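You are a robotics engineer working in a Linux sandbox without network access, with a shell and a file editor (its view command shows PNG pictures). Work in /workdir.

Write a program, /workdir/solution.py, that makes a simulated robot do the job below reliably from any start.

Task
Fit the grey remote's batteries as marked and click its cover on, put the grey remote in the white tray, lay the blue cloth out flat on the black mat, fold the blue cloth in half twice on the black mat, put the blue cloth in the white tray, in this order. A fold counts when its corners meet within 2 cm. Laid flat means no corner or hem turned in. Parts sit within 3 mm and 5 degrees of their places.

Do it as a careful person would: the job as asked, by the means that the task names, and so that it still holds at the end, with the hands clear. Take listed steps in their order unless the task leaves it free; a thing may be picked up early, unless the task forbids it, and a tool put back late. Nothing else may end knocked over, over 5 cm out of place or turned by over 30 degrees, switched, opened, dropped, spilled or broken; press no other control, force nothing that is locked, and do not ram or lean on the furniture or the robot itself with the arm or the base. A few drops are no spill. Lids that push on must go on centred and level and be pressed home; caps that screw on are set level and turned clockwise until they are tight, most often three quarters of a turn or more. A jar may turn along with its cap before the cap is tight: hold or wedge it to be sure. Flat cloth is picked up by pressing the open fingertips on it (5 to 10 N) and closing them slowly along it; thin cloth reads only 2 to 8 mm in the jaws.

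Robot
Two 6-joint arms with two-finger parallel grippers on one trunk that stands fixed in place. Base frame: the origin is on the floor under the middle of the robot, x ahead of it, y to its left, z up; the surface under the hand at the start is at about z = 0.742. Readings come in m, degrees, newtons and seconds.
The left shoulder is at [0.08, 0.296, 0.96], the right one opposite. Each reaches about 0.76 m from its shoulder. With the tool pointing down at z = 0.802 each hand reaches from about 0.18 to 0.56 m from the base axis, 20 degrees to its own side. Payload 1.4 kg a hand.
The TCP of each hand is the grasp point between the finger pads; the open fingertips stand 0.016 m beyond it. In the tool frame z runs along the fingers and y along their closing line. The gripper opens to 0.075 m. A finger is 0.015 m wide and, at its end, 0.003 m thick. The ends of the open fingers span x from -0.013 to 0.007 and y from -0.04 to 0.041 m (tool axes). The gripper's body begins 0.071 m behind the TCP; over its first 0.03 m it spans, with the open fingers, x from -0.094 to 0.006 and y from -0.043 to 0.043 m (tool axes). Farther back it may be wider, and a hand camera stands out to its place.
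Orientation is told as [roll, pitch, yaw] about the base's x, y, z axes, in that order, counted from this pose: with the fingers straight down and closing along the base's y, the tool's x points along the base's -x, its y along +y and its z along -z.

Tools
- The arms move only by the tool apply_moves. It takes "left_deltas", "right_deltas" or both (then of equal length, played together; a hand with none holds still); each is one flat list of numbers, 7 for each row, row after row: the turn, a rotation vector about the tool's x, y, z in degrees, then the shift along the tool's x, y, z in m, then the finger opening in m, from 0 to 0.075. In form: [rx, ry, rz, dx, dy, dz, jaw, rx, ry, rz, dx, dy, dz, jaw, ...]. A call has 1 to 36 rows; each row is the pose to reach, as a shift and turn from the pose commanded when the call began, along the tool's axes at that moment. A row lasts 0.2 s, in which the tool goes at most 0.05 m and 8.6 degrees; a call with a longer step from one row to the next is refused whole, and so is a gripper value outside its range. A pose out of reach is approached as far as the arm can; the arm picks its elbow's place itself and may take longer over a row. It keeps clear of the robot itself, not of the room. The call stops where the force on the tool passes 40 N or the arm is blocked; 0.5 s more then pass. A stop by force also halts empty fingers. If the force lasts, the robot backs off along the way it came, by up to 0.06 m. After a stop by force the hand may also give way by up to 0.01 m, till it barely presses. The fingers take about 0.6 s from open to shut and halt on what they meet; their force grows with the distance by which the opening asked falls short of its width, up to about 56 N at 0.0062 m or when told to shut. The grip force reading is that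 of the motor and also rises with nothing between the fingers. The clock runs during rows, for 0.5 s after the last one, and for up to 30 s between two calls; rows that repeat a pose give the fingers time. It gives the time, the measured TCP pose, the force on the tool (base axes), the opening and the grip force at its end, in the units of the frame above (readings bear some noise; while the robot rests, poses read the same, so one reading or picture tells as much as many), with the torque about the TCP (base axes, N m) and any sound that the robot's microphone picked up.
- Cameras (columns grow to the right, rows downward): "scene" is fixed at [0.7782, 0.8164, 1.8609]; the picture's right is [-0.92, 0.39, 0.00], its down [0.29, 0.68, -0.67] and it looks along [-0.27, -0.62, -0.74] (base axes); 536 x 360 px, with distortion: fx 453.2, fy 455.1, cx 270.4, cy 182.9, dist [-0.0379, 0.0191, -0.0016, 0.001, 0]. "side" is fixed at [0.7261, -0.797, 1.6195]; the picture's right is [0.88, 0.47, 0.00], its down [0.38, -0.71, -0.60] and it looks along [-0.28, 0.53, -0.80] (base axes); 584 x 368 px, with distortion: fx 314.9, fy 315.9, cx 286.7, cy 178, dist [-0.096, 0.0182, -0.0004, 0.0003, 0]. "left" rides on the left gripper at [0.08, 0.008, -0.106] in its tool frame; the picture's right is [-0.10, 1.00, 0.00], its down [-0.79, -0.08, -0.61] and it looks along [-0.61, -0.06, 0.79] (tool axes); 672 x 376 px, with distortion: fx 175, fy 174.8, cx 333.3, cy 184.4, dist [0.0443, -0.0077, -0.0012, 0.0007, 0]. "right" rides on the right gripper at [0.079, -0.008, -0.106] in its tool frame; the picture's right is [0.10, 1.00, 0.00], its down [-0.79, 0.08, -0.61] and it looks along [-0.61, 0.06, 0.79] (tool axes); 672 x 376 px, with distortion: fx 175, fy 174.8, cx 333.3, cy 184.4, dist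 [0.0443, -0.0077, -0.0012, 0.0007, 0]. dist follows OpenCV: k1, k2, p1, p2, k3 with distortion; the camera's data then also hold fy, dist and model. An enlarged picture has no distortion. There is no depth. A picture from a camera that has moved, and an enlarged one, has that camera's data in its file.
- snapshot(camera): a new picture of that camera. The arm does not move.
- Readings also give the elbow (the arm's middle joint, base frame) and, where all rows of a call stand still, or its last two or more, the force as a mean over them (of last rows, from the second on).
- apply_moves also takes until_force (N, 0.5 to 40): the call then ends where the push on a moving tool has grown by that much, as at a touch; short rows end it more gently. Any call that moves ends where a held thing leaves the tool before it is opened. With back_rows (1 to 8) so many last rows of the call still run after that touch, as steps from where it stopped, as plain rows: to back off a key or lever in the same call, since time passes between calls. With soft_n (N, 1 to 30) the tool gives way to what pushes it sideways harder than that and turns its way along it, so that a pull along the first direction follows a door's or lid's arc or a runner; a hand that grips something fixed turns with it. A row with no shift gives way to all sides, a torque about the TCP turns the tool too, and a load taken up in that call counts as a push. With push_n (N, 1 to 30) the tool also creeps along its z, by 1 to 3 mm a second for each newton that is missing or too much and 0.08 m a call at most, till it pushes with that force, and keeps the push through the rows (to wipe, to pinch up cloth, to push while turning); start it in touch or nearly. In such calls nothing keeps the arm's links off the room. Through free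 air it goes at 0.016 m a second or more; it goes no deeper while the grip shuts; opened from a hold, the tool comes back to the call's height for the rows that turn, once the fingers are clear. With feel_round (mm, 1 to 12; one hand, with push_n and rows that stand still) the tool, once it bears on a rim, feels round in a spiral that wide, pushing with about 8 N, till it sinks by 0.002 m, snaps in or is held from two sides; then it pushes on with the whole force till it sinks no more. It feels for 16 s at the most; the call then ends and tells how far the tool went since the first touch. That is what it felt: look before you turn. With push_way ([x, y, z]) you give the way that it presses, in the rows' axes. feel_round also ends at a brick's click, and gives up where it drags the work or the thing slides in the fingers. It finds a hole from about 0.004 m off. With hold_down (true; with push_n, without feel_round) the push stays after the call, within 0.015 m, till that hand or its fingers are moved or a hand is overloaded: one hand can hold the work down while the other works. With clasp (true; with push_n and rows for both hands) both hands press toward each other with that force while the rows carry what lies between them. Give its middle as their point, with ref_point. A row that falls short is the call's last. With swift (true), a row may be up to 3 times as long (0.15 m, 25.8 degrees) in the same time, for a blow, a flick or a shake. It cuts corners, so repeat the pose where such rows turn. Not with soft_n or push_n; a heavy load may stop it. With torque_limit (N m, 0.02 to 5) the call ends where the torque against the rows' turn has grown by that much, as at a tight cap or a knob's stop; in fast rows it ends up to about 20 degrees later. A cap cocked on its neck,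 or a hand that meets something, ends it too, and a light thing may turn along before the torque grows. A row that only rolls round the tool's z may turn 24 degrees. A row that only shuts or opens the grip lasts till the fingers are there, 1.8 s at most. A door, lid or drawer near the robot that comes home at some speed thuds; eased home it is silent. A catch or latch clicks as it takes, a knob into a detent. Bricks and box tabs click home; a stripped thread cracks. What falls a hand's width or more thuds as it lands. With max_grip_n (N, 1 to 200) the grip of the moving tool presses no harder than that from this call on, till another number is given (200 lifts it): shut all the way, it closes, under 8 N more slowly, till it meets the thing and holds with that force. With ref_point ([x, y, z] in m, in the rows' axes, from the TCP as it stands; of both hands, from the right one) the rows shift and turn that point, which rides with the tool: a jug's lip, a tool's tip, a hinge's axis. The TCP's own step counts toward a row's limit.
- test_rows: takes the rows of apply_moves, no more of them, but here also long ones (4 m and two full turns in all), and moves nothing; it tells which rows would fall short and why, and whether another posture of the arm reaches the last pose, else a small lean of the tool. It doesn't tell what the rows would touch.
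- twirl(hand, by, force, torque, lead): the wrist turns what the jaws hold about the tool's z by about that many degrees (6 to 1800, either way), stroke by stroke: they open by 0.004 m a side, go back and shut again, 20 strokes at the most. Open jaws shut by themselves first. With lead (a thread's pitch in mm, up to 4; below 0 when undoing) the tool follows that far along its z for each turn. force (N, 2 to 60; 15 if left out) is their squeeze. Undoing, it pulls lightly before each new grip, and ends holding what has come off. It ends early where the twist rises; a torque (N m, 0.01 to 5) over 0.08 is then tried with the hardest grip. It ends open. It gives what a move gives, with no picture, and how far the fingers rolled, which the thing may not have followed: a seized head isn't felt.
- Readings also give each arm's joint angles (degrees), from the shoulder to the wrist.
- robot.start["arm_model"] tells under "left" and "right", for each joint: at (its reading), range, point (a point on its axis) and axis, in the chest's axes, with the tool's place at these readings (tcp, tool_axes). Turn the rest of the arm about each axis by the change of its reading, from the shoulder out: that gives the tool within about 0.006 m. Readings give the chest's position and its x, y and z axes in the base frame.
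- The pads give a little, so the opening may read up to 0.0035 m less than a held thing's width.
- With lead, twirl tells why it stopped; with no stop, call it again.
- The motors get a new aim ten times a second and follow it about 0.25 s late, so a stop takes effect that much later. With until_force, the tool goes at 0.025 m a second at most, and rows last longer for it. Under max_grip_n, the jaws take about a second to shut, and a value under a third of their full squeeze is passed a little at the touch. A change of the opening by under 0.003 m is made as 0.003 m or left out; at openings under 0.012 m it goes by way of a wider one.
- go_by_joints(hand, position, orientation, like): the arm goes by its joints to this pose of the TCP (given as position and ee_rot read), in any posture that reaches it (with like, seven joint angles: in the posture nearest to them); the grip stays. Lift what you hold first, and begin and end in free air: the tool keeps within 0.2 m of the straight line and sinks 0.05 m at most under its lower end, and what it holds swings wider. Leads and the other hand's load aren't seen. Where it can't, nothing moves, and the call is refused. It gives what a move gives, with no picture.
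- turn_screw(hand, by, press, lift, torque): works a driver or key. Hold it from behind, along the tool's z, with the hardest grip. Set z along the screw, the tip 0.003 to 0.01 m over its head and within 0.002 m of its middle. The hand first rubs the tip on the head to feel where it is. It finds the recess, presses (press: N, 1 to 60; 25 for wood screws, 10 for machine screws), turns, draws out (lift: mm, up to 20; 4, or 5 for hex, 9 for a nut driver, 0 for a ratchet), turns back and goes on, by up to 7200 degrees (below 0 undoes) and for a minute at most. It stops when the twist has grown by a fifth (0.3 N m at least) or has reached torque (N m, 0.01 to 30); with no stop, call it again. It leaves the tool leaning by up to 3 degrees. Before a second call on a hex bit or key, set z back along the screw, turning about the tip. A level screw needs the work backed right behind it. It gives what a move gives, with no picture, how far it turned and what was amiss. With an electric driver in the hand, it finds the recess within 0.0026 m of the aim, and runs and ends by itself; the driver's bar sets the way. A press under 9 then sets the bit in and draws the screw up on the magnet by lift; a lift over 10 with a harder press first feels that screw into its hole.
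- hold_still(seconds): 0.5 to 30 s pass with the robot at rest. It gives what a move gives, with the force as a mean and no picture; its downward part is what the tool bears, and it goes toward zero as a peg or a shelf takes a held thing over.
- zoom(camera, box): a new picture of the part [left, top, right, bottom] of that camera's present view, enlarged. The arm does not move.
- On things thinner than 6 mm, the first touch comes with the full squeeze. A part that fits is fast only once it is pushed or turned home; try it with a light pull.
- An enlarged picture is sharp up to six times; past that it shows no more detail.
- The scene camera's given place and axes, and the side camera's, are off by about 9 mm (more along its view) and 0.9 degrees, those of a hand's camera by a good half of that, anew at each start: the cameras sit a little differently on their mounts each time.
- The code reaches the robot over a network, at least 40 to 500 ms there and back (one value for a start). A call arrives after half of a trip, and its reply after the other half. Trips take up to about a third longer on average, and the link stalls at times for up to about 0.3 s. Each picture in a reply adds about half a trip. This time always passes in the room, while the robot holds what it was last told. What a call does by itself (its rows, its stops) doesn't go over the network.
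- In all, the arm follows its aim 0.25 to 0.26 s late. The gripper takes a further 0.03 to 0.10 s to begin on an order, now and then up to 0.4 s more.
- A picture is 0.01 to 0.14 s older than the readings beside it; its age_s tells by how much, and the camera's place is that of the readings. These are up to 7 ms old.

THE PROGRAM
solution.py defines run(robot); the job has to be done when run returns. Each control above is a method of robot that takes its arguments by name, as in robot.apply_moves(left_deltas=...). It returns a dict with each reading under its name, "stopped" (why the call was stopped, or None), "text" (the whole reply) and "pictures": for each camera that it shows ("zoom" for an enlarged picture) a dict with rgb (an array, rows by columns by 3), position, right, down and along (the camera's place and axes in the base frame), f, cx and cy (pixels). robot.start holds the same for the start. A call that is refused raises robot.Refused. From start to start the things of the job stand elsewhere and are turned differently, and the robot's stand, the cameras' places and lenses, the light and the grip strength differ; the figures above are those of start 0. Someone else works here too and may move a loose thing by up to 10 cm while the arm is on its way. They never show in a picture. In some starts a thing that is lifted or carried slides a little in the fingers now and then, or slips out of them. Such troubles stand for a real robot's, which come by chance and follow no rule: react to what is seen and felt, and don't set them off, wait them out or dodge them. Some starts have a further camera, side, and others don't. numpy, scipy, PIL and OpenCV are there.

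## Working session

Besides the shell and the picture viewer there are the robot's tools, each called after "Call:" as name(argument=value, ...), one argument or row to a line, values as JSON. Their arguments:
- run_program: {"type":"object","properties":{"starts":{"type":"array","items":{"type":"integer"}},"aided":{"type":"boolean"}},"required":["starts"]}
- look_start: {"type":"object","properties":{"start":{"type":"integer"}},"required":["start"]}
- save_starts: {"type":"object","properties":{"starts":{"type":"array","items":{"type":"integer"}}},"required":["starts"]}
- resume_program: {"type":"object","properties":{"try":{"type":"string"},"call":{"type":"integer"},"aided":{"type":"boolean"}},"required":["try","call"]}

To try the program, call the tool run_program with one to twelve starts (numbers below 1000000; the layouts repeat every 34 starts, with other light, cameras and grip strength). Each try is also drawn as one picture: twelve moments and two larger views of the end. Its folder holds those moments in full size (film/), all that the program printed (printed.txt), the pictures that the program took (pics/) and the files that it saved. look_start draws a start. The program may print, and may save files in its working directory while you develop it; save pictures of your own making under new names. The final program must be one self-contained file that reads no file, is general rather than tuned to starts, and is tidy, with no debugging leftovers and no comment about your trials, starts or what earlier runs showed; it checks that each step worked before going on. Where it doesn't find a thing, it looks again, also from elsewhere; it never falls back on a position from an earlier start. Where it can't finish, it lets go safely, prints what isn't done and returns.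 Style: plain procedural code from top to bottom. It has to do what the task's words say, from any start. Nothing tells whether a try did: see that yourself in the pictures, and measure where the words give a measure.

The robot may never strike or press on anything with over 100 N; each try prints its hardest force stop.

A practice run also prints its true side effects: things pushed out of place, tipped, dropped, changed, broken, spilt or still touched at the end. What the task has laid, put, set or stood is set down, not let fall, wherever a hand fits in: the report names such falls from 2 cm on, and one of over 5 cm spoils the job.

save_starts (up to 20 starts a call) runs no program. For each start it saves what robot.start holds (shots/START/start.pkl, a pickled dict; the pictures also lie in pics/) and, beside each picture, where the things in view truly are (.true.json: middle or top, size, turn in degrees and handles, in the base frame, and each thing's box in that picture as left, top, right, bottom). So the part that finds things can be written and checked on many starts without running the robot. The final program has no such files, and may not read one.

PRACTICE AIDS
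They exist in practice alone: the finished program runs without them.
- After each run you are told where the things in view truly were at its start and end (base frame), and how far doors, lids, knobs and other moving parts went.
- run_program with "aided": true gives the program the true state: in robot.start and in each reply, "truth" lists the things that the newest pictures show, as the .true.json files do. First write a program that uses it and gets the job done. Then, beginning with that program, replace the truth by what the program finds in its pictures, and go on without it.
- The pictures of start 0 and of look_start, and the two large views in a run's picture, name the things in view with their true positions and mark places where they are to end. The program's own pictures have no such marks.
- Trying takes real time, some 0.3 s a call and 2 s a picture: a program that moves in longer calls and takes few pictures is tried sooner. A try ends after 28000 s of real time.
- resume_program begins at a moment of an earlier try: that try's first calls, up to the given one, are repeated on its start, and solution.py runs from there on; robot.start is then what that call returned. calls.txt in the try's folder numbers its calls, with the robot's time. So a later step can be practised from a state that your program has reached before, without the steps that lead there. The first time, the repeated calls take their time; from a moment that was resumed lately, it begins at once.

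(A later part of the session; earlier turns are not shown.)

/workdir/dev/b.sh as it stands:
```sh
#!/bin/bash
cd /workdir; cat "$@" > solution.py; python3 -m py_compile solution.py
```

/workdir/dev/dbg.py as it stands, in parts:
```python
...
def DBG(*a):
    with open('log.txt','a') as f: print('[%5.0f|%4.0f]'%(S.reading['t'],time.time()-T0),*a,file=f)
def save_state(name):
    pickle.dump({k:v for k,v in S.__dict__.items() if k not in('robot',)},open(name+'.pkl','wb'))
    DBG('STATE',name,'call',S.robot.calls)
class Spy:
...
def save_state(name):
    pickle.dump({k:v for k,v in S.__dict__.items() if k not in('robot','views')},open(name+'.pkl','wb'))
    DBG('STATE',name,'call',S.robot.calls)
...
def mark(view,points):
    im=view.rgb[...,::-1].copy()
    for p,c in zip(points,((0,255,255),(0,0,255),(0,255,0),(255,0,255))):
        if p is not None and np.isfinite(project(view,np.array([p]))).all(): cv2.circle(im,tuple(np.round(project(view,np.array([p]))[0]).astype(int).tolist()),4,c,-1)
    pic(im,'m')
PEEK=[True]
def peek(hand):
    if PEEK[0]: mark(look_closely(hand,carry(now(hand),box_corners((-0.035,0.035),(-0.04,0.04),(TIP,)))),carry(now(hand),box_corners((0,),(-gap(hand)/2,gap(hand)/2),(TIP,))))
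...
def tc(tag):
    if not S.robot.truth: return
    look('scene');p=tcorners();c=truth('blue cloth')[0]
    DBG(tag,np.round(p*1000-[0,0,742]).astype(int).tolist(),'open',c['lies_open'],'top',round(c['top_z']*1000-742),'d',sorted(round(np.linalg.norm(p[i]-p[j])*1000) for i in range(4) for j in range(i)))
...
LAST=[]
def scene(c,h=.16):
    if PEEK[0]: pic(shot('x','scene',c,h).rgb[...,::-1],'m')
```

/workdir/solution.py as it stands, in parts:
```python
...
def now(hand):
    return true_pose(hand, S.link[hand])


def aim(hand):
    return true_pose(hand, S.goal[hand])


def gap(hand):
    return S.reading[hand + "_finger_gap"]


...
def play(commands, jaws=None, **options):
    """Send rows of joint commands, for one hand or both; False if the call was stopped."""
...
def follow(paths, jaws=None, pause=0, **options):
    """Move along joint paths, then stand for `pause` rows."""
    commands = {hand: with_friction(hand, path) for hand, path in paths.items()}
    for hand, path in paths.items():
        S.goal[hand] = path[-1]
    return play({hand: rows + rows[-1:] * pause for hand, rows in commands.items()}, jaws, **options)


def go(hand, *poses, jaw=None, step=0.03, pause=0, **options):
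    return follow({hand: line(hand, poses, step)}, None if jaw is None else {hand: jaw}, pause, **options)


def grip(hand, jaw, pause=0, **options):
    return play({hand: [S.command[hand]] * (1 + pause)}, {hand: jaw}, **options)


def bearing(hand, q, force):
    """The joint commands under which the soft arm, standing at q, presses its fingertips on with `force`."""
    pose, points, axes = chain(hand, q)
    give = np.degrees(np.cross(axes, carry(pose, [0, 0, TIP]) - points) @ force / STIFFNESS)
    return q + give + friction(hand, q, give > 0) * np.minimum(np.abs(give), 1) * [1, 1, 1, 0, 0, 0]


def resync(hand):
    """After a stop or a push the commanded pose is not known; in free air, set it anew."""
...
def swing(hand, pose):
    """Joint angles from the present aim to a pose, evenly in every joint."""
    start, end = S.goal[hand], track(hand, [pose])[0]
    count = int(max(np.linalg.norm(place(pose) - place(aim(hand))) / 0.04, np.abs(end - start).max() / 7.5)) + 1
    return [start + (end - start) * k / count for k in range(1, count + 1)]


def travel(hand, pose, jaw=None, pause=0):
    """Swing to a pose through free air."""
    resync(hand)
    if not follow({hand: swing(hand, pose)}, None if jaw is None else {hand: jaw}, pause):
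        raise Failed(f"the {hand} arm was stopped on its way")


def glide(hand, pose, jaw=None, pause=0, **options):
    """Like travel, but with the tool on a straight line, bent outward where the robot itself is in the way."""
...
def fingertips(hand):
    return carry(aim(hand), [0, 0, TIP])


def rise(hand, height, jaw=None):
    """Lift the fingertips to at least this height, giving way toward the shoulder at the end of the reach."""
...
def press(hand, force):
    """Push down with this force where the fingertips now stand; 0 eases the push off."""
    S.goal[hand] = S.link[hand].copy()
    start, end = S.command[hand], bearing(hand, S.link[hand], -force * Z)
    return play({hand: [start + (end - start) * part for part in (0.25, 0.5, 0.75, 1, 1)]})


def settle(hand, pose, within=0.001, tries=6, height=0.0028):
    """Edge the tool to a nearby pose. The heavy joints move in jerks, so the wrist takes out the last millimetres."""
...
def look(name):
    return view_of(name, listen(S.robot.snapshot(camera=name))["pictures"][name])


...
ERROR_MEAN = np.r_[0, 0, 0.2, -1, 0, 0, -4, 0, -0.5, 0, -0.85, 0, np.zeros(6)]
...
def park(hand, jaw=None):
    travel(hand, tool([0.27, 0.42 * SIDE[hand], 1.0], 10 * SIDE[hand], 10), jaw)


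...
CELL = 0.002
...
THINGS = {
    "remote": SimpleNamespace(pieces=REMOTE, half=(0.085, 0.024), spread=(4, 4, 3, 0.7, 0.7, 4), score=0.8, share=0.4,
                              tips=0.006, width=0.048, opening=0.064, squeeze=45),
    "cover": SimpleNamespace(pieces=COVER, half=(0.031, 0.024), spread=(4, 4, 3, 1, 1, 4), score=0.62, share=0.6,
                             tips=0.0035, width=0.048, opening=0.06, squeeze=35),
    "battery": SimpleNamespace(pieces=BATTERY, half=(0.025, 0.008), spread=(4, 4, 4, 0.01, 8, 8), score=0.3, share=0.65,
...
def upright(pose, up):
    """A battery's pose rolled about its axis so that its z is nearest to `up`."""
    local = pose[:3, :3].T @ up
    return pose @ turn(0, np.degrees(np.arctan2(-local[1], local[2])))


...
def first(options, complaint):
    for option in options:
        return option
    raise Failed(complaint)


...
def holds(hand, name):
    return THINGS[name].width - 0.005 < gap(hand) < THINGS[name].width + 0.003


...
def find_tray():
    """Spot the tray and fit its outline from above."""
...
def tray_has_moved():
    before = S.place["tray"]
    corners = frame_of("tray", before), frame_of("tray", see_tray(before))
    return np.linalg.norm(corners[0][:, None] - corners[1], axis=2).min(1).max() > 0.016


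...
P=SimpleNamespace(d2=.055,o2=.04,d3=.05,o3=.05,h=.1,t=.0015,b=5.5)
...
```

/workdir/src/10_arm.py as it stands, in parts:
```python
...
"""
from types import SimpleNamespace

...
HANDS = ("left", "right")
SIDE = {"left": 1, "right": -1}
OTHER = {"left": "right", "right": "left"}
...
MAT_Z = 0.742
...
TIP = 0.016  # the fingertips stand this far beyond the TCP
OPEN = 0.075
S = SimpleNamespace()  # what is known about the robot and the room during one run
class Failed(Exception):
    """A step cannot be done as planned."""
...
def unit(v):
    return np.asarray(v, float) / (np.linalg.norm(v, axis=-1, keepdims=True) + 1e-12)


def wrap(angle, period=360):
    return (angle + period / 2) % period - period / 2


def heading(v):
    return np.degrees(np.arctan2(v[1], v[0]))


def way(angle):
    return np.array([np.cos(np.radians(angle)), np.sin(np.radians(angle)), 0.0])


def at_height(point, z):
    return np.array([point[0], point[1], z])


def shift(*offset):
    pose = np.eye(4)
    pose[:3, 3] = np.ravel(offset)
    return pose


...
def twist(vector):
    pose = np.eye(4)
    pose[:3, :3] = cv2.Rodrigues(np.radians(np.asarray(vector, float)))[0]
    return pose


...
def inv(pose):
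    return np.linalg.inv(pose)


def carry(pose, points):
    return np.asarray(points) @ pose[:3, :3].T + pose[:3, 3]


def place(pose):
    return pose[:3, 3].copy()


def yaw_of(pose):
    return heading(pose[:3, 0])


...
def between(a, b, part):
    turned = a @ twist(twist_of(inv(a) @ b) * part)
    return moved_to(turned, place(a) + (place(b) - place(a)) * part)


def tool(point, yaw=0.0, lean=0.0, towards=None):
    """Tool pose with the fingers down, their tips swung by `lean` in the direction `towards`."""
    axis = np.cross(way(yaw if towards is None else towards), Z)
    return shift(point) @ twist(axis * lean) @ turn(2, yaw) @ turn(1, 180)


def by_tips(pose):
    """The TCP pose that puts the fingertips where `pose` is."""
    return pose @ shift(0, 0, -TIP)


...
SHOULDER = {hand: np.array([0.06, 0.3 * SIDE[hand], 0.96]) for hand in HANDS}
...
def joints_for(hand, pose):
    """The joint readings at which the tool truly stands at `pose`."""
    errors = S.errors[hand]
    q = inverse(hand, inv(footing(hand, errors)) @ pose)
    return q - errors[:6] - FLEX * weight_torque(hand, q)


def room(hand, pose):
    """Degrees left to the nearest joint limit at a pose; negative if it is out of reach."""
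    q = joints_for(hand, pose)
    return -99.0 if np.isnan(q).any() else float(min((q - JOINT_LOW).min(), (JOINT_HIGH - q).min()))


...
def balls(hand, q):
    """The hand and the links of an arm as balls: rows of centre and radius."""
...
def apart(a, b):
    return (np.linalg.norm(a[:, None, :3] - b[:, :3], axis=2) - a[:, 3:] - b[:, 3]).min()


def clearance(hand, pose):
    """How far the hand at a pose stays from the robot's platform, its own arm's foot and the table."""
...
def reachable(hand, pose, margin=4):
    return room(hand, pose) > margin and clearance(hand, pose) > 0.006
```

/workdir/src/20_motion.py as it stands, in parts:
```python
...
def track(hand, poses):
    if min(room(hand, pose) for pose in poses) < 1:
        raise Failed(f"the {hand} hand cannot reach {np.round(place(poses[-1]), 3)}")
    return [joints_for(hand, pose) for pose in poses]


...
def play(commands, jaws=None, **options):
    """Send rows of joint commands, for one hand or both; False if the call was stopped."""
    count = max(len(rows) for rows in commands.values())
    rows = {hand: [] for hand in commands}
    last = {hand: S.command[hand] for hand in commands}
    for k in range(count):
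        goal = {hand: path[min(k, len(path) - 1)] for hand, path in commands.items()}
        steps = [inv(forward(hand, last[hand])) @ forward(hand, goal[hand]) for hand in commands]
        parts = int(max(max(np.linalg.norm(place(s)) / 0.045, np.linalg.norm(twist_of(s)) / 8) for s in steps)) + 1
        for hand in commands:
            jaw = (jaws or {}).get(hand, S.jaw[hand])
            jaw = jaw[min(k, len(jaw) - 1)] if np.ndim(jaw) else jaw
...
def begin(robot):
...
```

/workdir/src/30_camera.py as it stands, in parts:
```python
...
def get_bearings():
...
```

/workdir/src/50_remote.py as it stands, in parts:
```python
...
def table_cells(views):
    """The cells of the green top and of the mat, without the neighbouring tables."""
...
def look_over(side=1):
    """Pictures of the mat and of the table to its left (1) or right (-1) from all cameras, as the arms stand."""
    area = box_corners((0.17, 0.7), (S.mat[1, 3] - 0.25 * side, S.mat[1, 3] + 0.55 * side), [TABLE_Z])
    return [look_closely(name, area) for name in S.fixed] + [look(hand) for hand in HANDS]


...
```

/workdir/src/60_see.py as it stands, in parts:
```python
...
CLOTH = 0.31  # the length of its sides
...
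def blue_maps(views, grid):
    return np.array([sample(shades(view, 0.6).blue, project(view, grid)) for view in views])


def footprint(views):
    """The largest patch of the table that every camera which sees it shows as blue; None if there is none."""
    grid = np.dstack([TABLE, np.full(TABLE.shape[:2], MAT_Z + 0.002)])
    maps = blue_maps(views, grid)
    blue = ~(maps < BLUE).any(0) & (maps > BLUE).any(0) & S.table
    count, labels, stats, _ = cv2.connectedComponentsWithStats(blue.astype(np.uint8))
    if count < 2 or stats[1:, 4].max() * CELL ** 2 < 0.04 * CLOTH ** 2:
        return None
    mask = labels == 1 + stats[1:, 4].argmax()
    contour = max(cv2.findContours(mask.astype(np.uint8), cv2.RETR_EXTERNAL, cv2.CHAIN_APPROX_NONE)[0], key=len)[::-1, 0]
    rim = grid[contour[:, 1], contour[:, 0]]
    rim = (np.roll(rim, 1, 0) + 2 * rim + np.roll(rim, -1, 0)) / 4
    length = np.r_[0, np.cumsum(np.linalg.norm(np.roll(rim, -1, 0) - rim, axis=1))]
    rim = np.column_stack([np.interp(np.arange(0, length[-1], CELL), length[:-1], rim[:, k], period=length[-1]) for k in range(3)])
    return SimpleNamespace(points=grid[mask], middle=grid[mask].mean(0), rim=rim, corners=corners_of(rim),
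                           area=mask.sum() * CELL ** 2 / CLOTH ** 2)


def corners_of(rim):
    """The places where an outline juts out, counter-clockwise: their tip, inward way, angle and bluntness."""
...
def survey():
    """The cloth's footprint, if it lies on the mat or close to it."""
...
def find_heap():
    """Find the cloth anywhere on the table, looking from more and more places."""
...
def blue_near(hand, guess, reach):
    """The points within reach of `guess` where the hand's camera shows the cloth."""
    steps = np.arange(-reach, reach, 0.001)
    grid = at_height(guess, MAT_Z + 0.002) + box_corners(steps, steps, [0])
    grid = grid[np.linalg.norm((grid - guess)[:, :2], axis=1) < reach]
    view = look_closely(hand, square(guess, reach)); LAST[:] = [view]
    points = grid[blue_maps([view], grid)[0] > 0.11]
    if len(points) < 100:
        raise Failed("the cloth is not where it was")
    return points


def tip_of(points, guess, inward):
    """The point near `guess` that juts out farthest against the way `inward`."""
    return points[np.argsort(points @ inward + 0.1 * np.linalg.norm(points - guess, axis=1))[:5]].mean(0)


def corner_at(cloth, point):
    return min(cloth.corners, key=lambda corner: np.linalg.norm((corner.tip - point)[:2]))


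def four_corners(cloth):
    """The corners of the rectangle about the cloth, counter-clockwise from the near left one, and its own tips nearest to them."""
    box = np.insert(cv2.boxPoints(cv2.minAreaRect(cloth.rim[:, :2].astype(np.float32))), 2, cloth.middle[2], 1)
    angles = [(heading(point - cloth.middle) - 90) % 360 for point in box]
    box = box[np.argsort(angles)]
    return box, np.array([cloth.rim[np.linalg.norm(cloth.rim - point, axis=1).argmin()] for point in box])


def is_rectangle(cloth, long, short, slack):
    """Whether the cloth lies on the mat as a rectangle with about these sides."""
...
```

```bash
cd /workdir; cp src/70_hold.py dev/old2_70_hold.txt; cp src/80_cloth.py dev/old2_80_cloth.txt
cat > src/70_hold.py <<'E'
# ---------------------------------------------------------------- handling the cloth

OUTSIDE = 0.009  # to scoop up a hem, one fingertip comes down this far outside it and the other on the cloth
LAYER = 0.0015  # the height that each further layer adds under a fingertip
LENGTH = 0.285  # the cloth hangs this far down from two hands that hold its hem


def tips_of(pose):
    return carry(pose, [0, 0, TIP])


def swung(pose, tilt):
    """A pose turned about its fingertips, so that they point along `tilt` by as many degrees more as it is long."""
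    return shift(tips_of(pose)) @ twist(np.cross(tilt, Z)) @ shift(-tips_of(pose)) @ pose


def reaching(hand, pose, margin=2):
    """A pose swung outward as far as the arm's reach demands."""
    out = unit(at_height(tips_of(pose) - SHOULDER[hand], 0))
    enough = first((lean for lean in range(0, 121, 8) if room(hand, swung(pose, lean * out)) > margin),
                   f"the {hand} hand cannot reach {np.round(place(pose), 2)}")
    options = (swung(pose, lean * out) for lean in range(max(enough - 7, 0), enough + 1))
    return next(option for option in options if room(hand, option) > margin)


def leaning(hand, point, yaw, tilt=np.zeros(3)):
    """The pose with the fingertips at a point, as near to this yaw and tilt as the arm can."""
    azimuth = heading(point - SHOULDER[hand])
    return reaching(hand, swung(by_tips(tool(point, azimuth + np.clip(wrap(yaw - azimuth), -100, 100))), tilt), 5)


def arms_apart(poses):
    return apart(*(np.vstack(balls(hand, joints_for(hand, pose))) for hand, pose in poses.items()))


def pinch_pose(hand, point, yaw):
    """The most upright pose of this yaw with both fingertips on the table about a point; None if there is none."""
    if abs(wrap(yaw - heading(point - SHOULDER[hand]))) < 110:
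        for lean in sorted(range(-20, 55, 5), key=abs):
            pose = by_tips(tool(at_height(point, MAT_Z) + 0.007 * abs(np.sin(np.radians(lean))) * (Z + way(yaw)), yaw, lean))
            if room(hand, pose) > 4 and joints_for(hand, pose)[2] > 32 and clearance(hand, pose) > 0.006:
                return pose
    return None


def scoop_at(corner, yaw, depth=0.031, opening=0.04, layers=1):
    """A way to take a corner: the fingers close along `inward`, on a line that passes `depth` behind its tip."""
    inward = way(yaw + 90) * np.copysign(1, way(yaw + 90) @ corner.inward)
    return SimpleNamespace(tip=corner.tip, behind=corner.inward, yaw=yaw, inward=inward, depth=depth, opening=opening, layers=layers)


def scoop_pose(hand, points, scoop):
    through = scoop.tip + scoop.depth * scoop.behind
    ahead, aside = (points - through) @ scoop.inward, (points - through) @ way(scoop.yaw)
    hem = ahead[(np.abs(aside) < 0.009) & (ahead > -scoop.depth - 0.015)].min(initial=0)
    return pinch_pose(hand, through + (hem - OUTSIDE + scoop.opening / 2) * scoop.inward, scoop.yaw)


def check_holds():
    if min(gap(hand) for hand in S.holds) < 0.0008:
        raise Failed("the cloth slipped out of the fingers")


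def nip(hand, pose, opening, inward=np.zeros(3), layers=1):
    """Press the open fingertips on the table, close them slowly along it and lift what they have caught a little.

    The finger on the side `inward` pins the layers where it is, and the hand rolls so that the other one stays down
    on the table and takes them all along. Returns where the fingertips met, or None if they are empty."""
    def closed_to(jaw, up=0.0):
        roll = np.degrees(np.arctan(P.t * (layers - 1) / max(jaw + 0.003, 0.012)))
        return reaching(hand, shift(inward * (opening - jaw) / 2 + up * Z) @ swung(pose, roll * inward))

    glide(hand, closed_to(opening, 0.06), opening)
    go(hand, closed_to(opening, 0.012), step=0.012, pause=1)
    settle(hand, closed_to(opening, 0.012), 0.002, 2, 0.004)
    go(hand, closed_to(opening, -0.003), step=0.005, pause=1); peek(hand)
    press(hand, 8)
    push = bearing(hand, S.link[hand], (P.b if layers > 1 else P.b1) * inward - 8 * Z) - joints_for(hand, closed_to(opening))
    for _ in range(3):
        jaws = [*np.arange(gap(hand) - 0.005, 0.008, -0.005), 0]
        if play({hand: [joints_for(hand, closed_to(jaw)) + push for jaw in jaws]}, {hand: jaws}, max_grip_n=200):
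            break
    grip(hand, 0, max_grip_n=45); off = (place(now(hand)) - place(closed_to(0))) * 1000
    met = tips_of(now(hand))
    press(hand, 0)
    go(hand, closed_to(0, 0.012), step=0.006)
    resync(hand); peek(hand); DBG('  nip', hand, opening, 'gap', gap(hand), 'in %.0f up %.0f' % (off @ inward, off[2]))
    return met if gap(hand) > 0.0008 else None


def hover(hand, pose, opening, subject, height=0.075):
    """Go to a place above a pinch from which the camera also sees the point `subject`."""
    backward = unit(at_height(pose[:3, 0], 0))
    above = shift(height * Z + max((subject - tips_of(pose)) @ backward - 0.012, 0) * backward) @ pose
    rise(hand, MAT_Z + height)
    travel(hand, reaching(hand, above), opening, pause=1)


def take(hand, cloth, scoop, leeway=0.035):
    """Scoop up a corner, after a close look at where it lies by now. Returns how wide a hem the fingers hold."""
    points = cloth.points
    for _ in range(3):
        pose = scoop_pose(hand, points, scoop)
        if pose is None:
            break
        hover(hand, pose, scoop.opening, scoop.tip)
        points = blue_near(hand, scoop.tip, 0.04 + scoop.depth)
        tip = tip_of(points[np.linalg.norm(points - scoop.tip, axis=1) < 0.05], scoop.tip, scoop.behind); PEEK[0] and mark(LAST[0], [scoop.tip, tip])
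        if np.linalg.norm(tip - scoop.tip) > leeway:
            raise Failed("the cloth has moved")
        scoop.tip = tip
        pose = scoop_pose(hand, points, scoop)
        met = None if pose is None else nip(hand, pose, scoop.opening, scoop.inward, scoop.layers)
        if met is not None:
            S.holds.append(hand)
            return (met - tips_of(pose)) @ scoop.inward + scoop.opening / 2 - OUTSIDE
        scoop.opening, scoop.depth, leeway = min(scoop.opening + 0.01, OPEN), scoop.depth + 0.004, 0.04
    raise Failed("the cloth could not be pinched")


def station(point, height, facing, span=0.0, roll=0.0):
    """Where the cloth is held up: across the way `facing`, with the hands `span` apart and their tips swung that way by `roll`."""
    return np.r_[at_height(point, MAT_Z + height), facing, span, roll]


def hold_poses(row):
    """The poses of the holding hands at a station. Two hands lean away from each other when they are close."""
    middle, facing, span, roll = row[:3], *row[3:]
    poses = {}
    for hand in S.holds:
        across = SIDE[hand] * way(facing + 90) * (len(S.holds) - 1)
        yaw = facing + 90 * SIDE[hand] * (1 if len(S.holds) == 1 else -1)
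        for less in np.arange(roll, -1, -4):
            poses[hand] = leaning(hand, middle + across * span / 2, yaw, less * way(facing) - across * np.interp(span, (0.08, 0.24), (38, 0)))
            if clearance(hand, poses[hand]) > 0.008:
                break
    return poses


def start_leading(height, least_x=0.0):
    """Bring the holding hands into their carrying attitudes, at a height above where they stand."""
    tips = np.array([fingertips(hand) for hand in HANDS if hand in S.holds])
    facing = heading(tips[0] - tips[-1]) - 90 if len(tips) > 1 else heading(aim(S.holds[0])[:3, 1]) - 90 - 90 * SIDE[S.holds[0]]
    S.station = station(np.maximum(tips.mean(0), [least_x, -1, 0]), height, wrap(facing), 0.95 * np.linalg.norm(tips[0] - tips[-1]))
    paths = {hand: swing(hand, pose) for hand, pose in hold_poses(S.station).items()}
    count = max(len(path) for path in paths.values()) + 2
    follow({hand: list(np.linspace(S.goal[hand], path[-1], count)[1:]) for hand, path in paths.items()})
    check_holds()


def lead(*stations, step=0.025, pause=0):
    """Lead the held cloth through stations."""
    paths, start = {hand: [] for hand in S.holds}, S.station
    for goal in stations:
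        goal = np.r_[goal[:3], start[3] + wrap(goal[3] - start[3]), goal[4:]]
        count = int(np.linalg.norm((goal - start) * [1, 1, 1, 0.004, 1, 0.002]) / step) + 1
        for row in np.linspace(start, goal, count + 1)[1:]:
            for hand, pose in hold_poses(row).items():
                paths[hand].append(joints_for(hand, pose))
        start = goal
    S.station = start
    done = follow(paths, pause=pause)
    check_holds()
    if not done:
        raise Failed("an arm was stopped while it led the cloth")


def measured_span():
    return np.linalg.norm(tips_of(now("left")) - tips_of(now("right")))


def stretch():
    """Draw the hands apart till the cloth holds them back, and return the span at which it is just taut."""
    for span in np.arange(S.station[4] + 0.015, 0.43, 0.018):
        lead(np.r_[S.station[:4], span, 0], pause=1)
        if measured_span() < span - 0.012:
            break
    DBG('   span', round(measured_span(), 3))
    return measured_span() - 0.004


def let_go(backward=1):
    """Open the fingers a little and draw them off, away from the cloth, so that the hem unrolls."""
    back = -backward * way(S.station[3])
    ways = [hold_poses(np.r_[S.station[:3] + far * back + up * Z, S.station[3:5], part * S.station[5]])
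            for far, up, part in ((0.015, 0.012, 1), (0.02, 0.06, 0.5))]
    hands, S.holds = S.holds, []
    play({hand: [S.command[hand]] * 2 for hand in hands}, {hand: max(gap(hand) + 0.012, 0.016) for hand in hands})
    follow({hand: [joints_for(hand, between(a, b, part)) for a, b in ((aim(hand), ways[0][hand]), (ways[0][hand], ways[1][hand]))
                   for part in (1 / 3, 2 / 3, 1)] for hand in hands})


def give_up_holds():
    """After a mishap: lower what is still held onto the mat, let go and lift the hands clear."""
    S.holds = [hand for hand in S.holds if gap(hand) > 0.0008]
    try:
        height = max([fingertips(hand)[2] - MAT_Z for hand in S.holds], default=0)
        if height > 0.04:
            for hand in set(HANDS) - set(S.holds):
                rise(hand, 0.9)
                park(hand)
            start_leading(height)
            lead(station(work_middle(), height, *S.station[3:5]), station(work_middle(), 0.03, *S.station[3:5]))
    except Failed as trouble:
        print(trouble)
    S.holds = []
    play({hand: [S.command[hand]] * 2 for hand in HANDS}, {hand: 0.04 for hand in HANDS})
    for hand in HANDS:
        rise(hand, 0.85)


def pat(hand, point, yaw):
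    """Press the cloth down with the closed fingertips."""
    pose = pinch_pose(hand, point, yaw)
    if pose is not None:
        rise(hand, MAT_Z + 0.06)
        glide(hand, reaching(hand, shift(0, 0, 0.06) @ pose), 0)
        go(hand, pose, step=0.008, pause=1)
        press(hand, 14)
        press(hand, 0)
        rise(hand, MAT_Z + 0.06)
        resync(hand)


E
cat > src/75_spread.py <<'E'
# ---------------------------------------------------------------- spreading the cloth

def work_middle():
    """Where the cloth is laid: on the mat, a little toward where both arms reach best."""
    return at_height(place(S.mat) + np.clip([0.48, -0.06, 0] - place(S.mat), [-0.035, -0.03, 0], [0.045, 0.03, 0]), MAT_Z)


def near_edge():
    return work_middle() - CLOTH / 2 * X


def trail(hand, length):
    """Hang the cloth up from one hand, and lay it across the mat toward that hand's side."""
    side, middle = SIDE[hand], at_height(place(S.mat) + 0.02 * Y, MAT_Z)
    middle[0] = work_middle()[0] - 0.01
    start_leading(0.06)
    above = np.clip(S.station[:3], [0.42, -1, 0], [0.6, 1, 2])
    lead(station(above, length - 0.08, S.station[3]), station(middle - side * 0.17 * Y, length, -90 * side), step=0.035, pause=2); scene(middle + 0.2 * Z, 0.3)
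    lead(station(middle - side * 0.17 * Y, length - 0.03, -90 * side), station(middle + side * 0.11 * Y, 0.08, -90 * side),
         station(middle + side * 0.17 * Y, 0.012, -90 * side, 0, 30), step=0.022)
    let_go()


def fetch_heap():
    """Grab the cloth in its midst wherever it lies, and bring it onto the mat."""
    cloth = find_heap()
    for _ in range(3):
        hand = "left" if cloth.middle[1] > -0.02 else "right"
        park(OTHER[hand])
        points = cloth.core[np.argsort(np.linalg.norm(cloth.core - SHOULDER[hand], axis=1))]
        poses = (pinch_pose(hand, point, heading(point - SHOULDER[hand])) for point in points[len(points) // 3::-25])
        pose = first((pose for pose in poses if pose is not None), "the cloth is out of reach")
        hover(hand, pose, 0.05, tips_of(pose), 0.13)
        before, cloth = cloth, footprint([look(name) for name in (*S.fixed, hand)])
        if cloth is None:
            break
        if np.linalg.norm(cloth.middle - before.middle) < 0.025:
            if nip(hand, pose, 0.05) is None:
                break
            S.holds.append(hand)
            return trail(hand, 0.38)
    raise Failed("the cloth could not be grabbed")


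def doubt(corner):
    """How unlike one of the cloth's own corners, lying free, a corner of its outline is."""
    tray = np.abs(carry(inv(S.place["tray"]), corner.tip)[:2]) - THINGS["tray"].half
    return max(corner.angle - 100, 0) / 25 + max(corner.blunt - 0.005, 0) / 0.008 + S.dice.normal(0, 0.15) + 99 * (tray.max() < 0.025)


def scoops(hand, cloth, corner, yaws):
    """The scoops at a corner that the hand can do, with their poses and how far each is from the first yaw and from upright."""
    for yaw in yaws:
        scoop = scoop_at(corner, yaw)
        pose = scoop_pose(hand, cloth.points, scoop)
        if pose is not None:
            yield scoop, pose, abs(yaw - yaws[0]) / 90 + (1 + pose[2, 2]) * 2


def draw_out(cloth):
    """Hang the cloth up by its sharpest corner and lay it down again, so that its folds fall open."""
    options = [(doubt(corner) - 8 * np.linalg.norm(corner.tip - cloth.middle) + strain / 2, hand, scoop)
               for corner in cloth.corners for hand in HANDS
               for scoop, _, strain in scoops(hand, cloth, corner, heading(corner.tip - SHOULDER[hand]) + np.array([0, 40, -40]))
               if scoop.inward @ corner.inward > 0.4]
    if not options:
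        return fetch_heap()
    _, hand, scoop = min(options, key=lambda option: option[0]); DBG('draw out', hand, np.round(scoop.tip, 2), round(_, 2))
    park(OTHER[hand])
    take(hand, cloth, scoop)
    trail(hand, 0.42)


def best_pair(cloth, stale):
    """The two corners that most likely end a hem, and that both hands can take: a cost and a scoop for each hand."""
    doubts = [doubt(corner) + 1.2 * any(np.linalg.norm((corner.tip - point)[:2]) < 0.06 for point in stale) for corner in cloth.corners]
    pairs = []
    for (left, a), (right, b) in permutations(zip(cloth.corners, doubts), 2):
        length, facing = np.linalg.norm(left.tip - right.tip), wrap(heading(left.tip - right.tip) - 90)
        across = (cloth.points - left.tip) @ way(facing) > 0
        if 0.14 < length < 0.36 and abs(facing) < 115:
            pairs.append((a + b + max(0.29 - length, 0) / 0.07 + max(length - 0.32, 0) / 0.02 + 3 * min(across.mean(), 1 - across.mean())
                          + abs(facing) / 200 + 0.3 * (across.mean() < 0.5), left, right, facing))
    best = (np.inf, None)
    for cost, left, right, facing in sorted(pairs, key=lambda pair: pair[0]):
        if cost > min(best[0], 6):
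            break
        ways = [list(scoops(hand, cloth, corner, facing - SIDE[hand] * np.array([90, 70, 110, 45, 20, 0, -25])))
                for hand, corner in zip(HANDS, (left, right))]
        for (a, pose_a, strain_a), (b, pose_b, strain_b) in product(*ways):
            total = cost + (strain_a + strain_b) / 2
            if total < best[0] and arms_apart({"left": pose_a, "right": pose_b}) > 0.015:
                best = (total, [a, b])
    return best


def hang_up(point):
    """Lift the cloth that both hands hold clear of the mat, and return the span at which it is taut."""
    start_leading(0.09, 0.33)
    lead(station(point, LENGTH + 0.05, 0, S.station[4]))
    return stretch()


def lay_out(cloth, pair):
    """Hang the cloth up from both hands and lay it down, on that side of them on which it lay. Returns where they let go."""
    for hand, scoop in zip(HANDS, pair):
        take(hand, cloth, scoop)
    toward = 1 if np.cross(pair[1].tip - pair[0].tip, cloth.middle - pair[0].tip)[2] > 0 else -1
    span = hang_up(work_middle()); scene(work_middle() + 0.2 * Z, 0.3); DBG('   toward', toward)
    end = work_middle() - toward * (CLOTH / 2 - 0.018) * X
    lead(station(end + toward * 0.3 * X, LENGTH + 0.05, 0, span), pause=1)
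    lead(*(station(end + toward * along * X, height, 0, span, roll * (toward > 0)) for along, height, roll in
           ((0.3, LENGTH + 0.005, 0), (0.05, 0.06, 20), (0, 0.008, 40))), step=0.018, pause=1)
    points = [fingertips(hand) for hand in HANDS]
    let_go(toward)
    return points


def spread(cloth):
    """Work at the cloth till it lies flat on the mat."""
    stale, best, stalls = [], 0, 0
    for _ in range(24):
        if is_flat(cloth):
            return cloth
        try:
            stalls, best = (0, cloth.area) if cloth and cloth.area > best + 0.04 else (stalls + 1, best)
            cost, pair = best_pair(cloth, stale) if cloth else (np.inf, None); DBG('pair', round(cost, 2), pair and [(np.round(s.tip[:2], 2).tolist(), round(s.yaw)) for s in pair], 'stalls', stalls)
            if pair is not None and cost < 4 and stalls < (4 if best > 0.8 else 2):
                stale = lay_out(cloth, pair)
            else:
                stale, best, stalls = [], 0, 0
                draw_out(cloth) if cloth else fetch_heap()
        except Failed as trouble:
            print(f"{trouble}; trying again"); DBG('MISHAP', trouble)
            give_up_holds()
        cloth = survey(); tc('  now')
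    raise Failed("the cloth does not come to lie flat")


E
cat > src/80_cloth.py <<'E'
# ---------------------------------------------------------------- folding and stowing the cloth

def near_corners(cloth):
    """The cloth's near left and near right corner, and the way across the edge between them, into the cloth."""
    left, right = four_corners(cloth)[1][:2]
    inward = np.cross(Z, unit(right - left))
    return [SimpleNamespace(tip=tip, inward=unit(inward + unit(other - tip))) for tip, other in ((left, right), (right, left))], inward


def fold_once(cloth):
    """Hang the cloth up by its near hem, lay its lower half down away from the robot and bring the hem back over it."""
    corners, inward = near_corners(cloth)
    hems = [take(hand, cloth, scoop_at(corner, heading(inward) - 90 * SIDE[hand])) for hand, corner in zip(HANDS, corners)]; tc('taken')
    near = work_middle()
    near[0] = max(S.mat[0, 3] - 0.17, 0.33)
    span = hang_up(near - 0.04 * X); tc('hung')
    for _ in range(3):
        lead(*(station(near + along * X, height, 0, span) for along, height in
               ((-0.04, LENGTH + 0.04), (-0.04, LENGTH + 0.013), (0.235, 0.108), (0.26, 0.088))), step=0.018)
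        lead(station(near + 0.16 * X, 0.122, 0, span), station(near + 0.075 * X, 0.06, 0, span), step=0.015, pause=1); tc('draped')
        tips = []
        for hand in HANDS:
            guess = near + 0.01 * X + SIDE[hand] * CLOTH / 2 * Y
            tips.append(tip_of(blue_near(hand, guess, 0.065), guess, way(-SIDE[hand] * 45))); mark(LAST[0], [guess, tips[-1]])
        DBG('  bottom', np.round(np.array(tips)[:, :2] * 1000).tolist(), np.round(hems, 3))
        if np.linalg.norm(tips[0] - tips[1]) > CLOTH - 0.02 and abs(tips[0][0] - tips[1][0]) < 0.025:
            break
        lead(station(near + 0.1 * X, LENGTH + 0.04, 0, span))
    else:
        raise Failed("the cloth's lower corners do not come to lie flat")
    left, right = (tip + (hem - 0.002) * X for tip, hem in zip(tips, hems))
    middle, facing = (left + right) / 2, heading(left - right) - 90
    lead(station(middle, 0.03, facing, span, 40), station(middle, 0.008, facing, span, 40), step=0.012, pause=1); tc('placed')
    let_go()


def fold_again(cloth):
    """Scoop up both layers by the near left corner, and turn the left half over like a page."""
    (left, right), inward = near_corners(cloth)
    across = np.cross(inward, Z)
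    park("left")
    hem = take("right", cloth, scoop_at(left, heading(inward), P.d2, P.o2, 2), 0.015); tc('taken')
    start, facing = fingertips("right"), heading(-across)
    end = start + ((right.tip - start) @ across - hem + 0.008) * across
    DBG('  hem', round(hem, 3))
    S.station = station(start, 0.012, facing)
    arc = [station(start + (end - start) * (1 - np.cos(np.radians(angle))) / 2, 0.014 + P.h * np.sin(np.radians(angle)), facing, 0,
                   np.interp(angle, (0, 80, 130, 180), (0, 80, 80, 52))) for angle in np.linspace(13, 180, 14)]
    lead(*arc[:7], step=0.02); scene(cloth.middle + 0.05 * Z)
    lead(*arc[7:], step=0.02, pause=1); tc('placed'); peek('right')
    let_go()


def stow_cloth(cloth):
    """Hang the folded cloth up by its open side, all layers in one pinch, and lay it into the tray beside the remote."""
    tray = find_tray()
    (_, corner), inward = near_corners(cloth)
    hem = take("right", cloth, scoop_at(corner, heading(inward), P.d3, P.o3, 4), 0.015); tc('taken')
    aside = CLOTH / 4 - (fingertips("right") - corner.tip) @ inward
    S.station = station(fingertips("right"), 0.012, heading(inward) + 90)
    lead(station(cloth.middle - aside * inward, 0.19, S.station[3]))
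    for _ in range(3):
        tray = S.place["tray"]
        facing = 90 + wrap(yaw_of(tray), 180)
        middle = carry(tray, [-0.03, 0, 0]) + aside * way(facing + 90)
        lead(station(middle, 0.19, facing), pause=1); tc('carried'); scene(S.station[:3] - 0.1 * Z)
        if not tray_has_moved():
            break
    length = CLOTH / 2 - hem
    end = middle - (CLOTH / 4 - hem) * way(facing)
    lead(station(end + length * way(facing), length + 0.04, facing), station(end + length * way(facing), length + 0.012, facing),
         station(end + 0.03 * way(facing), 0.07, facing, 0, 25), station(end, 0.016, facing, 0, 25), step=0.012, pause=1); tc('placed'); scene(middle)
    let_go()


E
python3 - <<'E'
s=open('src/60_see.py').read()
s=s.replace("""    return SimpleNamespace(points=grid[mask], middle=grid[mask].mean(0), rim=rim, corners=corners_of(rim),
                           area=mask.sum() * CELL ** 2 / CLOTH ** 2)""","""    depth = cv2.distanceTransform(mask.astype(np.uint8), cv2.DIST_L2, 3)
    return SimpleNamespace(points=grid[mask], core=grid[depth > 0.6 * depth.max()], middle=grid[mask].mean(0), rim=rim,
                           corners=corners_of(rim), area=mask.sum() * CELL ** 2 / CLOTH ** 2)""")
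s=s.replace('''def corner_at(cloth, point):
    return min(cloth.corners, key=lambda corner: np.linalg.norm((corner.tip - point)[:2]))


''','')
s=s.replace('''    """The point near `guess` that juts out farthest against the way `inward`."""
''','''    """The point near `guess` that juts out farthest against the way `inward`."""
    if len(points) < 50:
        raise Failed("the cloth is not where it was")
''')
s=s.replace('''    points = grid[blue_maps([view], grid)[0] > 0.11]
    if len(points) < 100:
        raise Failed("the cloth is not where it was")
    return points
''','''    return grid[blue_maps([view], grid)[0] > 0.11]
''')
s+='''

def is_flat(cloth):
    if cloth is None or cloth.area < 0.85:
        return False
    sharp = [corner for corner in cloth.corners if abs(corner.angle - 90) < 14 and corner.blunt < 0.007]
    return is_rectangle(cloth, CLOTH, CLOTH, 0.018) and len(sharp) == 4


'''
open('src/60_see.py','w').write(s)
s=open('src/10_arm.py').read()
s=s.replace("from types import","from itertools import permutations, product\nfrom types import")
open('src/10_arm.py','w').write(s)
E
cat > dev/reach.py <<'E'
import sys;sys.path.insert(0,'/workdir')
exec(open('/workdir/solution.py').read())
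S.errors={h:ERROR_MEAN.copy() for h in HANDS}
def lean(p): return round(np.degrees(np.arccos(-p[2,2])))
def chk(tag,holds,rows):
    S.holds=holds;out=[]
    for r in rows:
        try: ps=hold_poses(r);out.append('/'.join('%d%s'%(lean(p),'' if clearance(h,p)>.005 else '!') for h,p in ps.items()))
        except Failed: out.append('XX')
    return tag+' '+' '.join(out)
for mx,my in((.536,-.18),(.536,-.03),(.556,-.2),(.556,-.01),(.386,-.18),(.366,-.2),(.366,-.06),(.486,.02),(.436,.04)):
    S.mat=shift(mx,my,MAT_Z);w=work_middle();o=[]
    for h in HANDS:
        s=SIDE[h];m=np.array([w[0]-.01,my+.02,0]);o.append(chk('tr'+h[0],[h],[station(m-s*.17*Y,.42,-90*s),station(m+s*.17*Y,.012,-90*s,0,30)]))
    for t in(1,-1):
        e=w-t*(CLOTH/2-.018)*X;o.append(chk('lay%d'%t,list(HANDS),[station(e+t*.3*X,LENGTH+.05,0,.28),station(e,.008,0,.28,40*(t>0))]))
    n=w.copy();n[0]=max(mx-.17,.33);o.append(chk('f1',list(HANDS),[station(n-.04*X,.335,0,.28),station(n+.26*X,.088,0,.28),station(n+.02*X,.008,0,.28,40)]))
    pp=lambda h,p,y:(lambda q:'X' if q is None else str(lean(q)))(pinch_pose(h,p,y))
    o.append('near '+'/'.join(pp(h,near_edge()+[.011,SIDE[h]*.133,0],-90*SIDE[h]) for h in HANDS))
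    o.append('far '+'/'.join(','.join(pp(h,near_edge()+[.29,SIDE[h]*.133,0],-y*SIDE[h]) for y in(90,45,0)) for h in HANDS))
    o.append('f2 '+pp('right',n+[.04,.144,0],0)+' st '+pp('right',n+[.04,-.144,0],0))
    print(mx,my,' | '.join(o))
E
dev/b.sh src/[1-8]*.py dev/dbg.py; OMP_NUM_THREADS=1 python3 dev/reach.py
```

```text
0.536 -0.18 trl XX 30 | trr 52 30 | lay1 63/44 40/40 | lay-1 24/18 35/12 | f1 24/19 34/12 40/40 | near 0/0 | far X,45,50/X,30,25 | f2 0 st 0
0.536 -0.03 trl 69 30 | trr 67 30 | lay1 54/47 40/40 | lay-1 20/19 25/16 | f1 20/19 25/16 40/40 | near 0/0 | far X,35,35/X,30,25 | f2 10 st 0
0.556 -0.2 trl XX 30 | trr 53 30 | lay1 69/47 40/40 | lay-1 26/18 42/16 | f1 26/18 41/16 40/40 | near 0/0 | far X,X,X/X,35,30 | f2 0 st 0
0.556 -0.01 trl 69 30 | trr 72 30 | lay1 56/51 40/40 | lay-1 20/19 27/21 | f1 20/19 27/21 40/40 | near 0/0 | far X,40,40/X,35,30 | f2 20 st 0
0.386 -0.18 trl 87 30 | trr 44 30 | lay1 51/32 XX | lay-1 22/24 21/0 | f1 22/21 27/5 40/40 | near 0/0 | far 45,30,30/0,5,10 | f2 0 st 0
0.366 -0.2 trl 89 30 | trr 41 30 | lay1 50/29 XX | lay-1 22/27 20/0 | f1 24/21 30/4 40/40 | near 0/0 | far 40,30,30/0,0,5 | f2 0 st 0
0.366 -0.06 trl 63 30 | trr 53 30 | lay1 39/31 24/24 | lay-1 20/23 6/0 | f1 20/20 17/8 40/40 | near 0/0 | far 20,15,15/0,5,5 | f2 0 st 0
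0.486 0.02 trl 61 30 | trr 71 30 | lay1 47/46 40/40 | lay-1 19/19 16/14 | f1 19/19 13/11 40/40 | near 0/0 | far X,30,25/X,25,25 | f2 15 st 0
0.436 0.04 trl 59 30 | trr 74 30 | lay1 46/47 40/40 | lay-1 19/19 14/16 | f1 19/19 11/13 40/40 | near 0/0 | far X,25,25/X,30,25 | f2 20 st 0
```

```bash
cd /workdir; python3 - <<'E'
s=open('src/70_hold.py').read()
s=s.replace('''    enough = first((lean for lean in range(0, 121, 8) if room(hand, swung(pose, lean * out)) > margin),
                   f"the {hand} hand cannot reach {np.round(place(pose), 2)}")
    options = (swung(pose, lean * out) for lean in range(max(enough - 7, 0), enough + 1))
    return next(option for option in options if room(hand, option) > margin)
''','''    enough = next((lean for lean in range(0, 121, 8) if room(hand, swung(pose, lean * out)) > margin), 0)
    options = (swung(pose, lean * out) for lean in range(max(enough - 7, 0), enough + 1))
    return next((option for option in options if room(hand, option) > margin), pose)
''')
s=s.replace("            if clearance(hand, poses[hand]) > 0.008:","            if reachable(hand, poses[hand]):")
s=s.replace("                paths[hand].append(joints_for(hand, pose))","                paths[hand] += track(hand, [pose])")
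s=s.replace("""    follow({hand: [joints_for(hand, between(a, b, part)) for a, b in ((aim(hand), ways[0][hand]), (ways[0][hand], ways[1][hand]))
                   for part in (1 / 3, 2 / 3, 1)] for hand in hands})""","""    stops = {hand: [S.goal[hand], *track(hand, [poses[hand] for poses in ways])] for hand in hands}
    follow({hand: [q for a, b in zip(stops[hand], stops[hand][1:]) for q in np.linspace(a, b, 4)[1:]] for hand in hands})""")
open('src/70_hold.py','w').write(s)
s=open('src/20_motion.py').read()
s=s.replace('''    count = max(len(rows) for rows in commands.values())
''','''    if any(np.isnan(rows).any() for rows in commands.values()):
        raise Failed("a pose is out of reach")
    count = max(len(rows) for rows in commands.values())
''')
open('src/20_motion.py','w').write(s)
s=open('src/75_spread.py').read()
a=s.index('    side, middle = SIDE');b=s.index('    let_go()')
s=s[:a]+'''    side, start = SIDE[hand], np.array([min(work_middle()[0], 0.48), S.mat[1, 3] + 0.02 - 0.17 * SIDE[hand], 0])
    start[1] = np.clip(start[1], -0.27, 0.25)
    end = start + side * 0.34 * Y
    start_leading(0.06)
    above = np.clip(S.station[:3], [0.42, -1, 0], [0.6, 1, 2])
    lead(station(above, length - 0.08, S.station[3]), station(start, length, -90 * side), step=0.035, pause=2); scene(start + 0.95 * Z, 0.3)
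    lead(station(start, length - 0.03, -90 * side), station(end - side * 0.06 * Y, 0.08, -90 * side),
         station(end, 0.012, -90 * side, 0, 30), step=0.022)
'''+s[b:]
open('src/75_spread.py','w').write(s)
s=open('dev/reach.py').read()
s=s.replace("m=np.array([w[0]-.01,my+.02,0]);","m=np.array([min(w[0],.48),np.clip(my+.02-.17*s,-.27,.25)+.17*s,0]);").replace("clearance(h,p)>.005","reachable(h,p)")
open('dev/reach.py','w').write(s)
E
dev/b.sh src/[1-8]*.py dev/dbg.py; OMP_NUM_THREADS=1 python3 dev/reach.py | cut -c1-90
cat > dev/e11.py <<'E'
P=SimpleNamespace(d2=.055,o2=.04,d3=.055,o3=.05,h=.1,t=.0015,b=5.5,b1=3)
@guard
def run(robot):
    begin(Spy(robot));get_bearings();PEEK[0]=False
    S.place={};S.filled=[];S.load=None;S.holds=[];S.dice=np.random.default_rng(0);S.table=table_cells(look_over())
    find_tray();save_state('cal')
    c=spread(None);save_state('flat');PEEK[0]=True
    fold_once(c);tc('off');c=survey();DBG(is_rectangle(c,CLOTH,CLOTH/2,.02));save_state('half')
    fold_again(c);tc('off');c=survey();DBG(is_rectangle(c,CLOTH/2,CLOTH/2,.02));save_state('quarter')
    stow_cloth(c);tc('off');save_state('intray');rise('right',.9);park('right');scene(place(S.place['tray']),.14)
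E
sed -i 's/for _ in range(24):/for _ in range(P.n):/' src/75_spread.py; sed -i 's/b1=3)/b1=3,n=7)/' dev/e11.py
dev/b.sh src/[1-8]*.py dev/dbg.py dev/e11.py
```

```text
0.536 -0.18 trl 82 30 | trr 51 30 | lay1 63/44 40/40 | lay-1 24/18 35/12 | f1 24/19 34/12 
0.536 -0.03 trl 68 30 | trr 65 30 | lay1 54/47 40/40 | lay-1 20/19 25/16 | f1 20/19 25/16 
0.556 -0.2 trl 82 30 | trr 49 30 | lay1 69/47 40/40 | lay-1 26/18 42/16 | f1 26/18 41/16 4
0.556 -0.01 trl 65 30 | trr 68 30 | lay1 56/51 40/40 | lay-1 20/19 27/21 | f1 20/19 27/21 
0.386 -0.18 trl 75 30 | trr 45 30 | lay1 51/32 32/28 | lay-1 22/24 21/0 | f1 22/21 27/5 40
0.366 -0.2 trl 73 30 | trr 42 30 | lay1 50/29 24/20 | lay-1 22/27 20/0 | f1 24/21 30/4 40/
0.366 -0.06 trl 64 30 | trr 54 30 | lay1 39/31 24/24 | lay-1 20/23 6/0 | f1 20/20 17/8 40/
0.486 0.02 trl 62 30 | trr 72 30 | lay1 47/46 40/40 | lay-1 19/19 16/14 | f1 19/19 13/11 4
0.436 0.04 trl 60 30 | trr 75 30 | lay1 46/47 40/40 | lay-1 19/19 14/16 | f1 19/19 11/13 4
```

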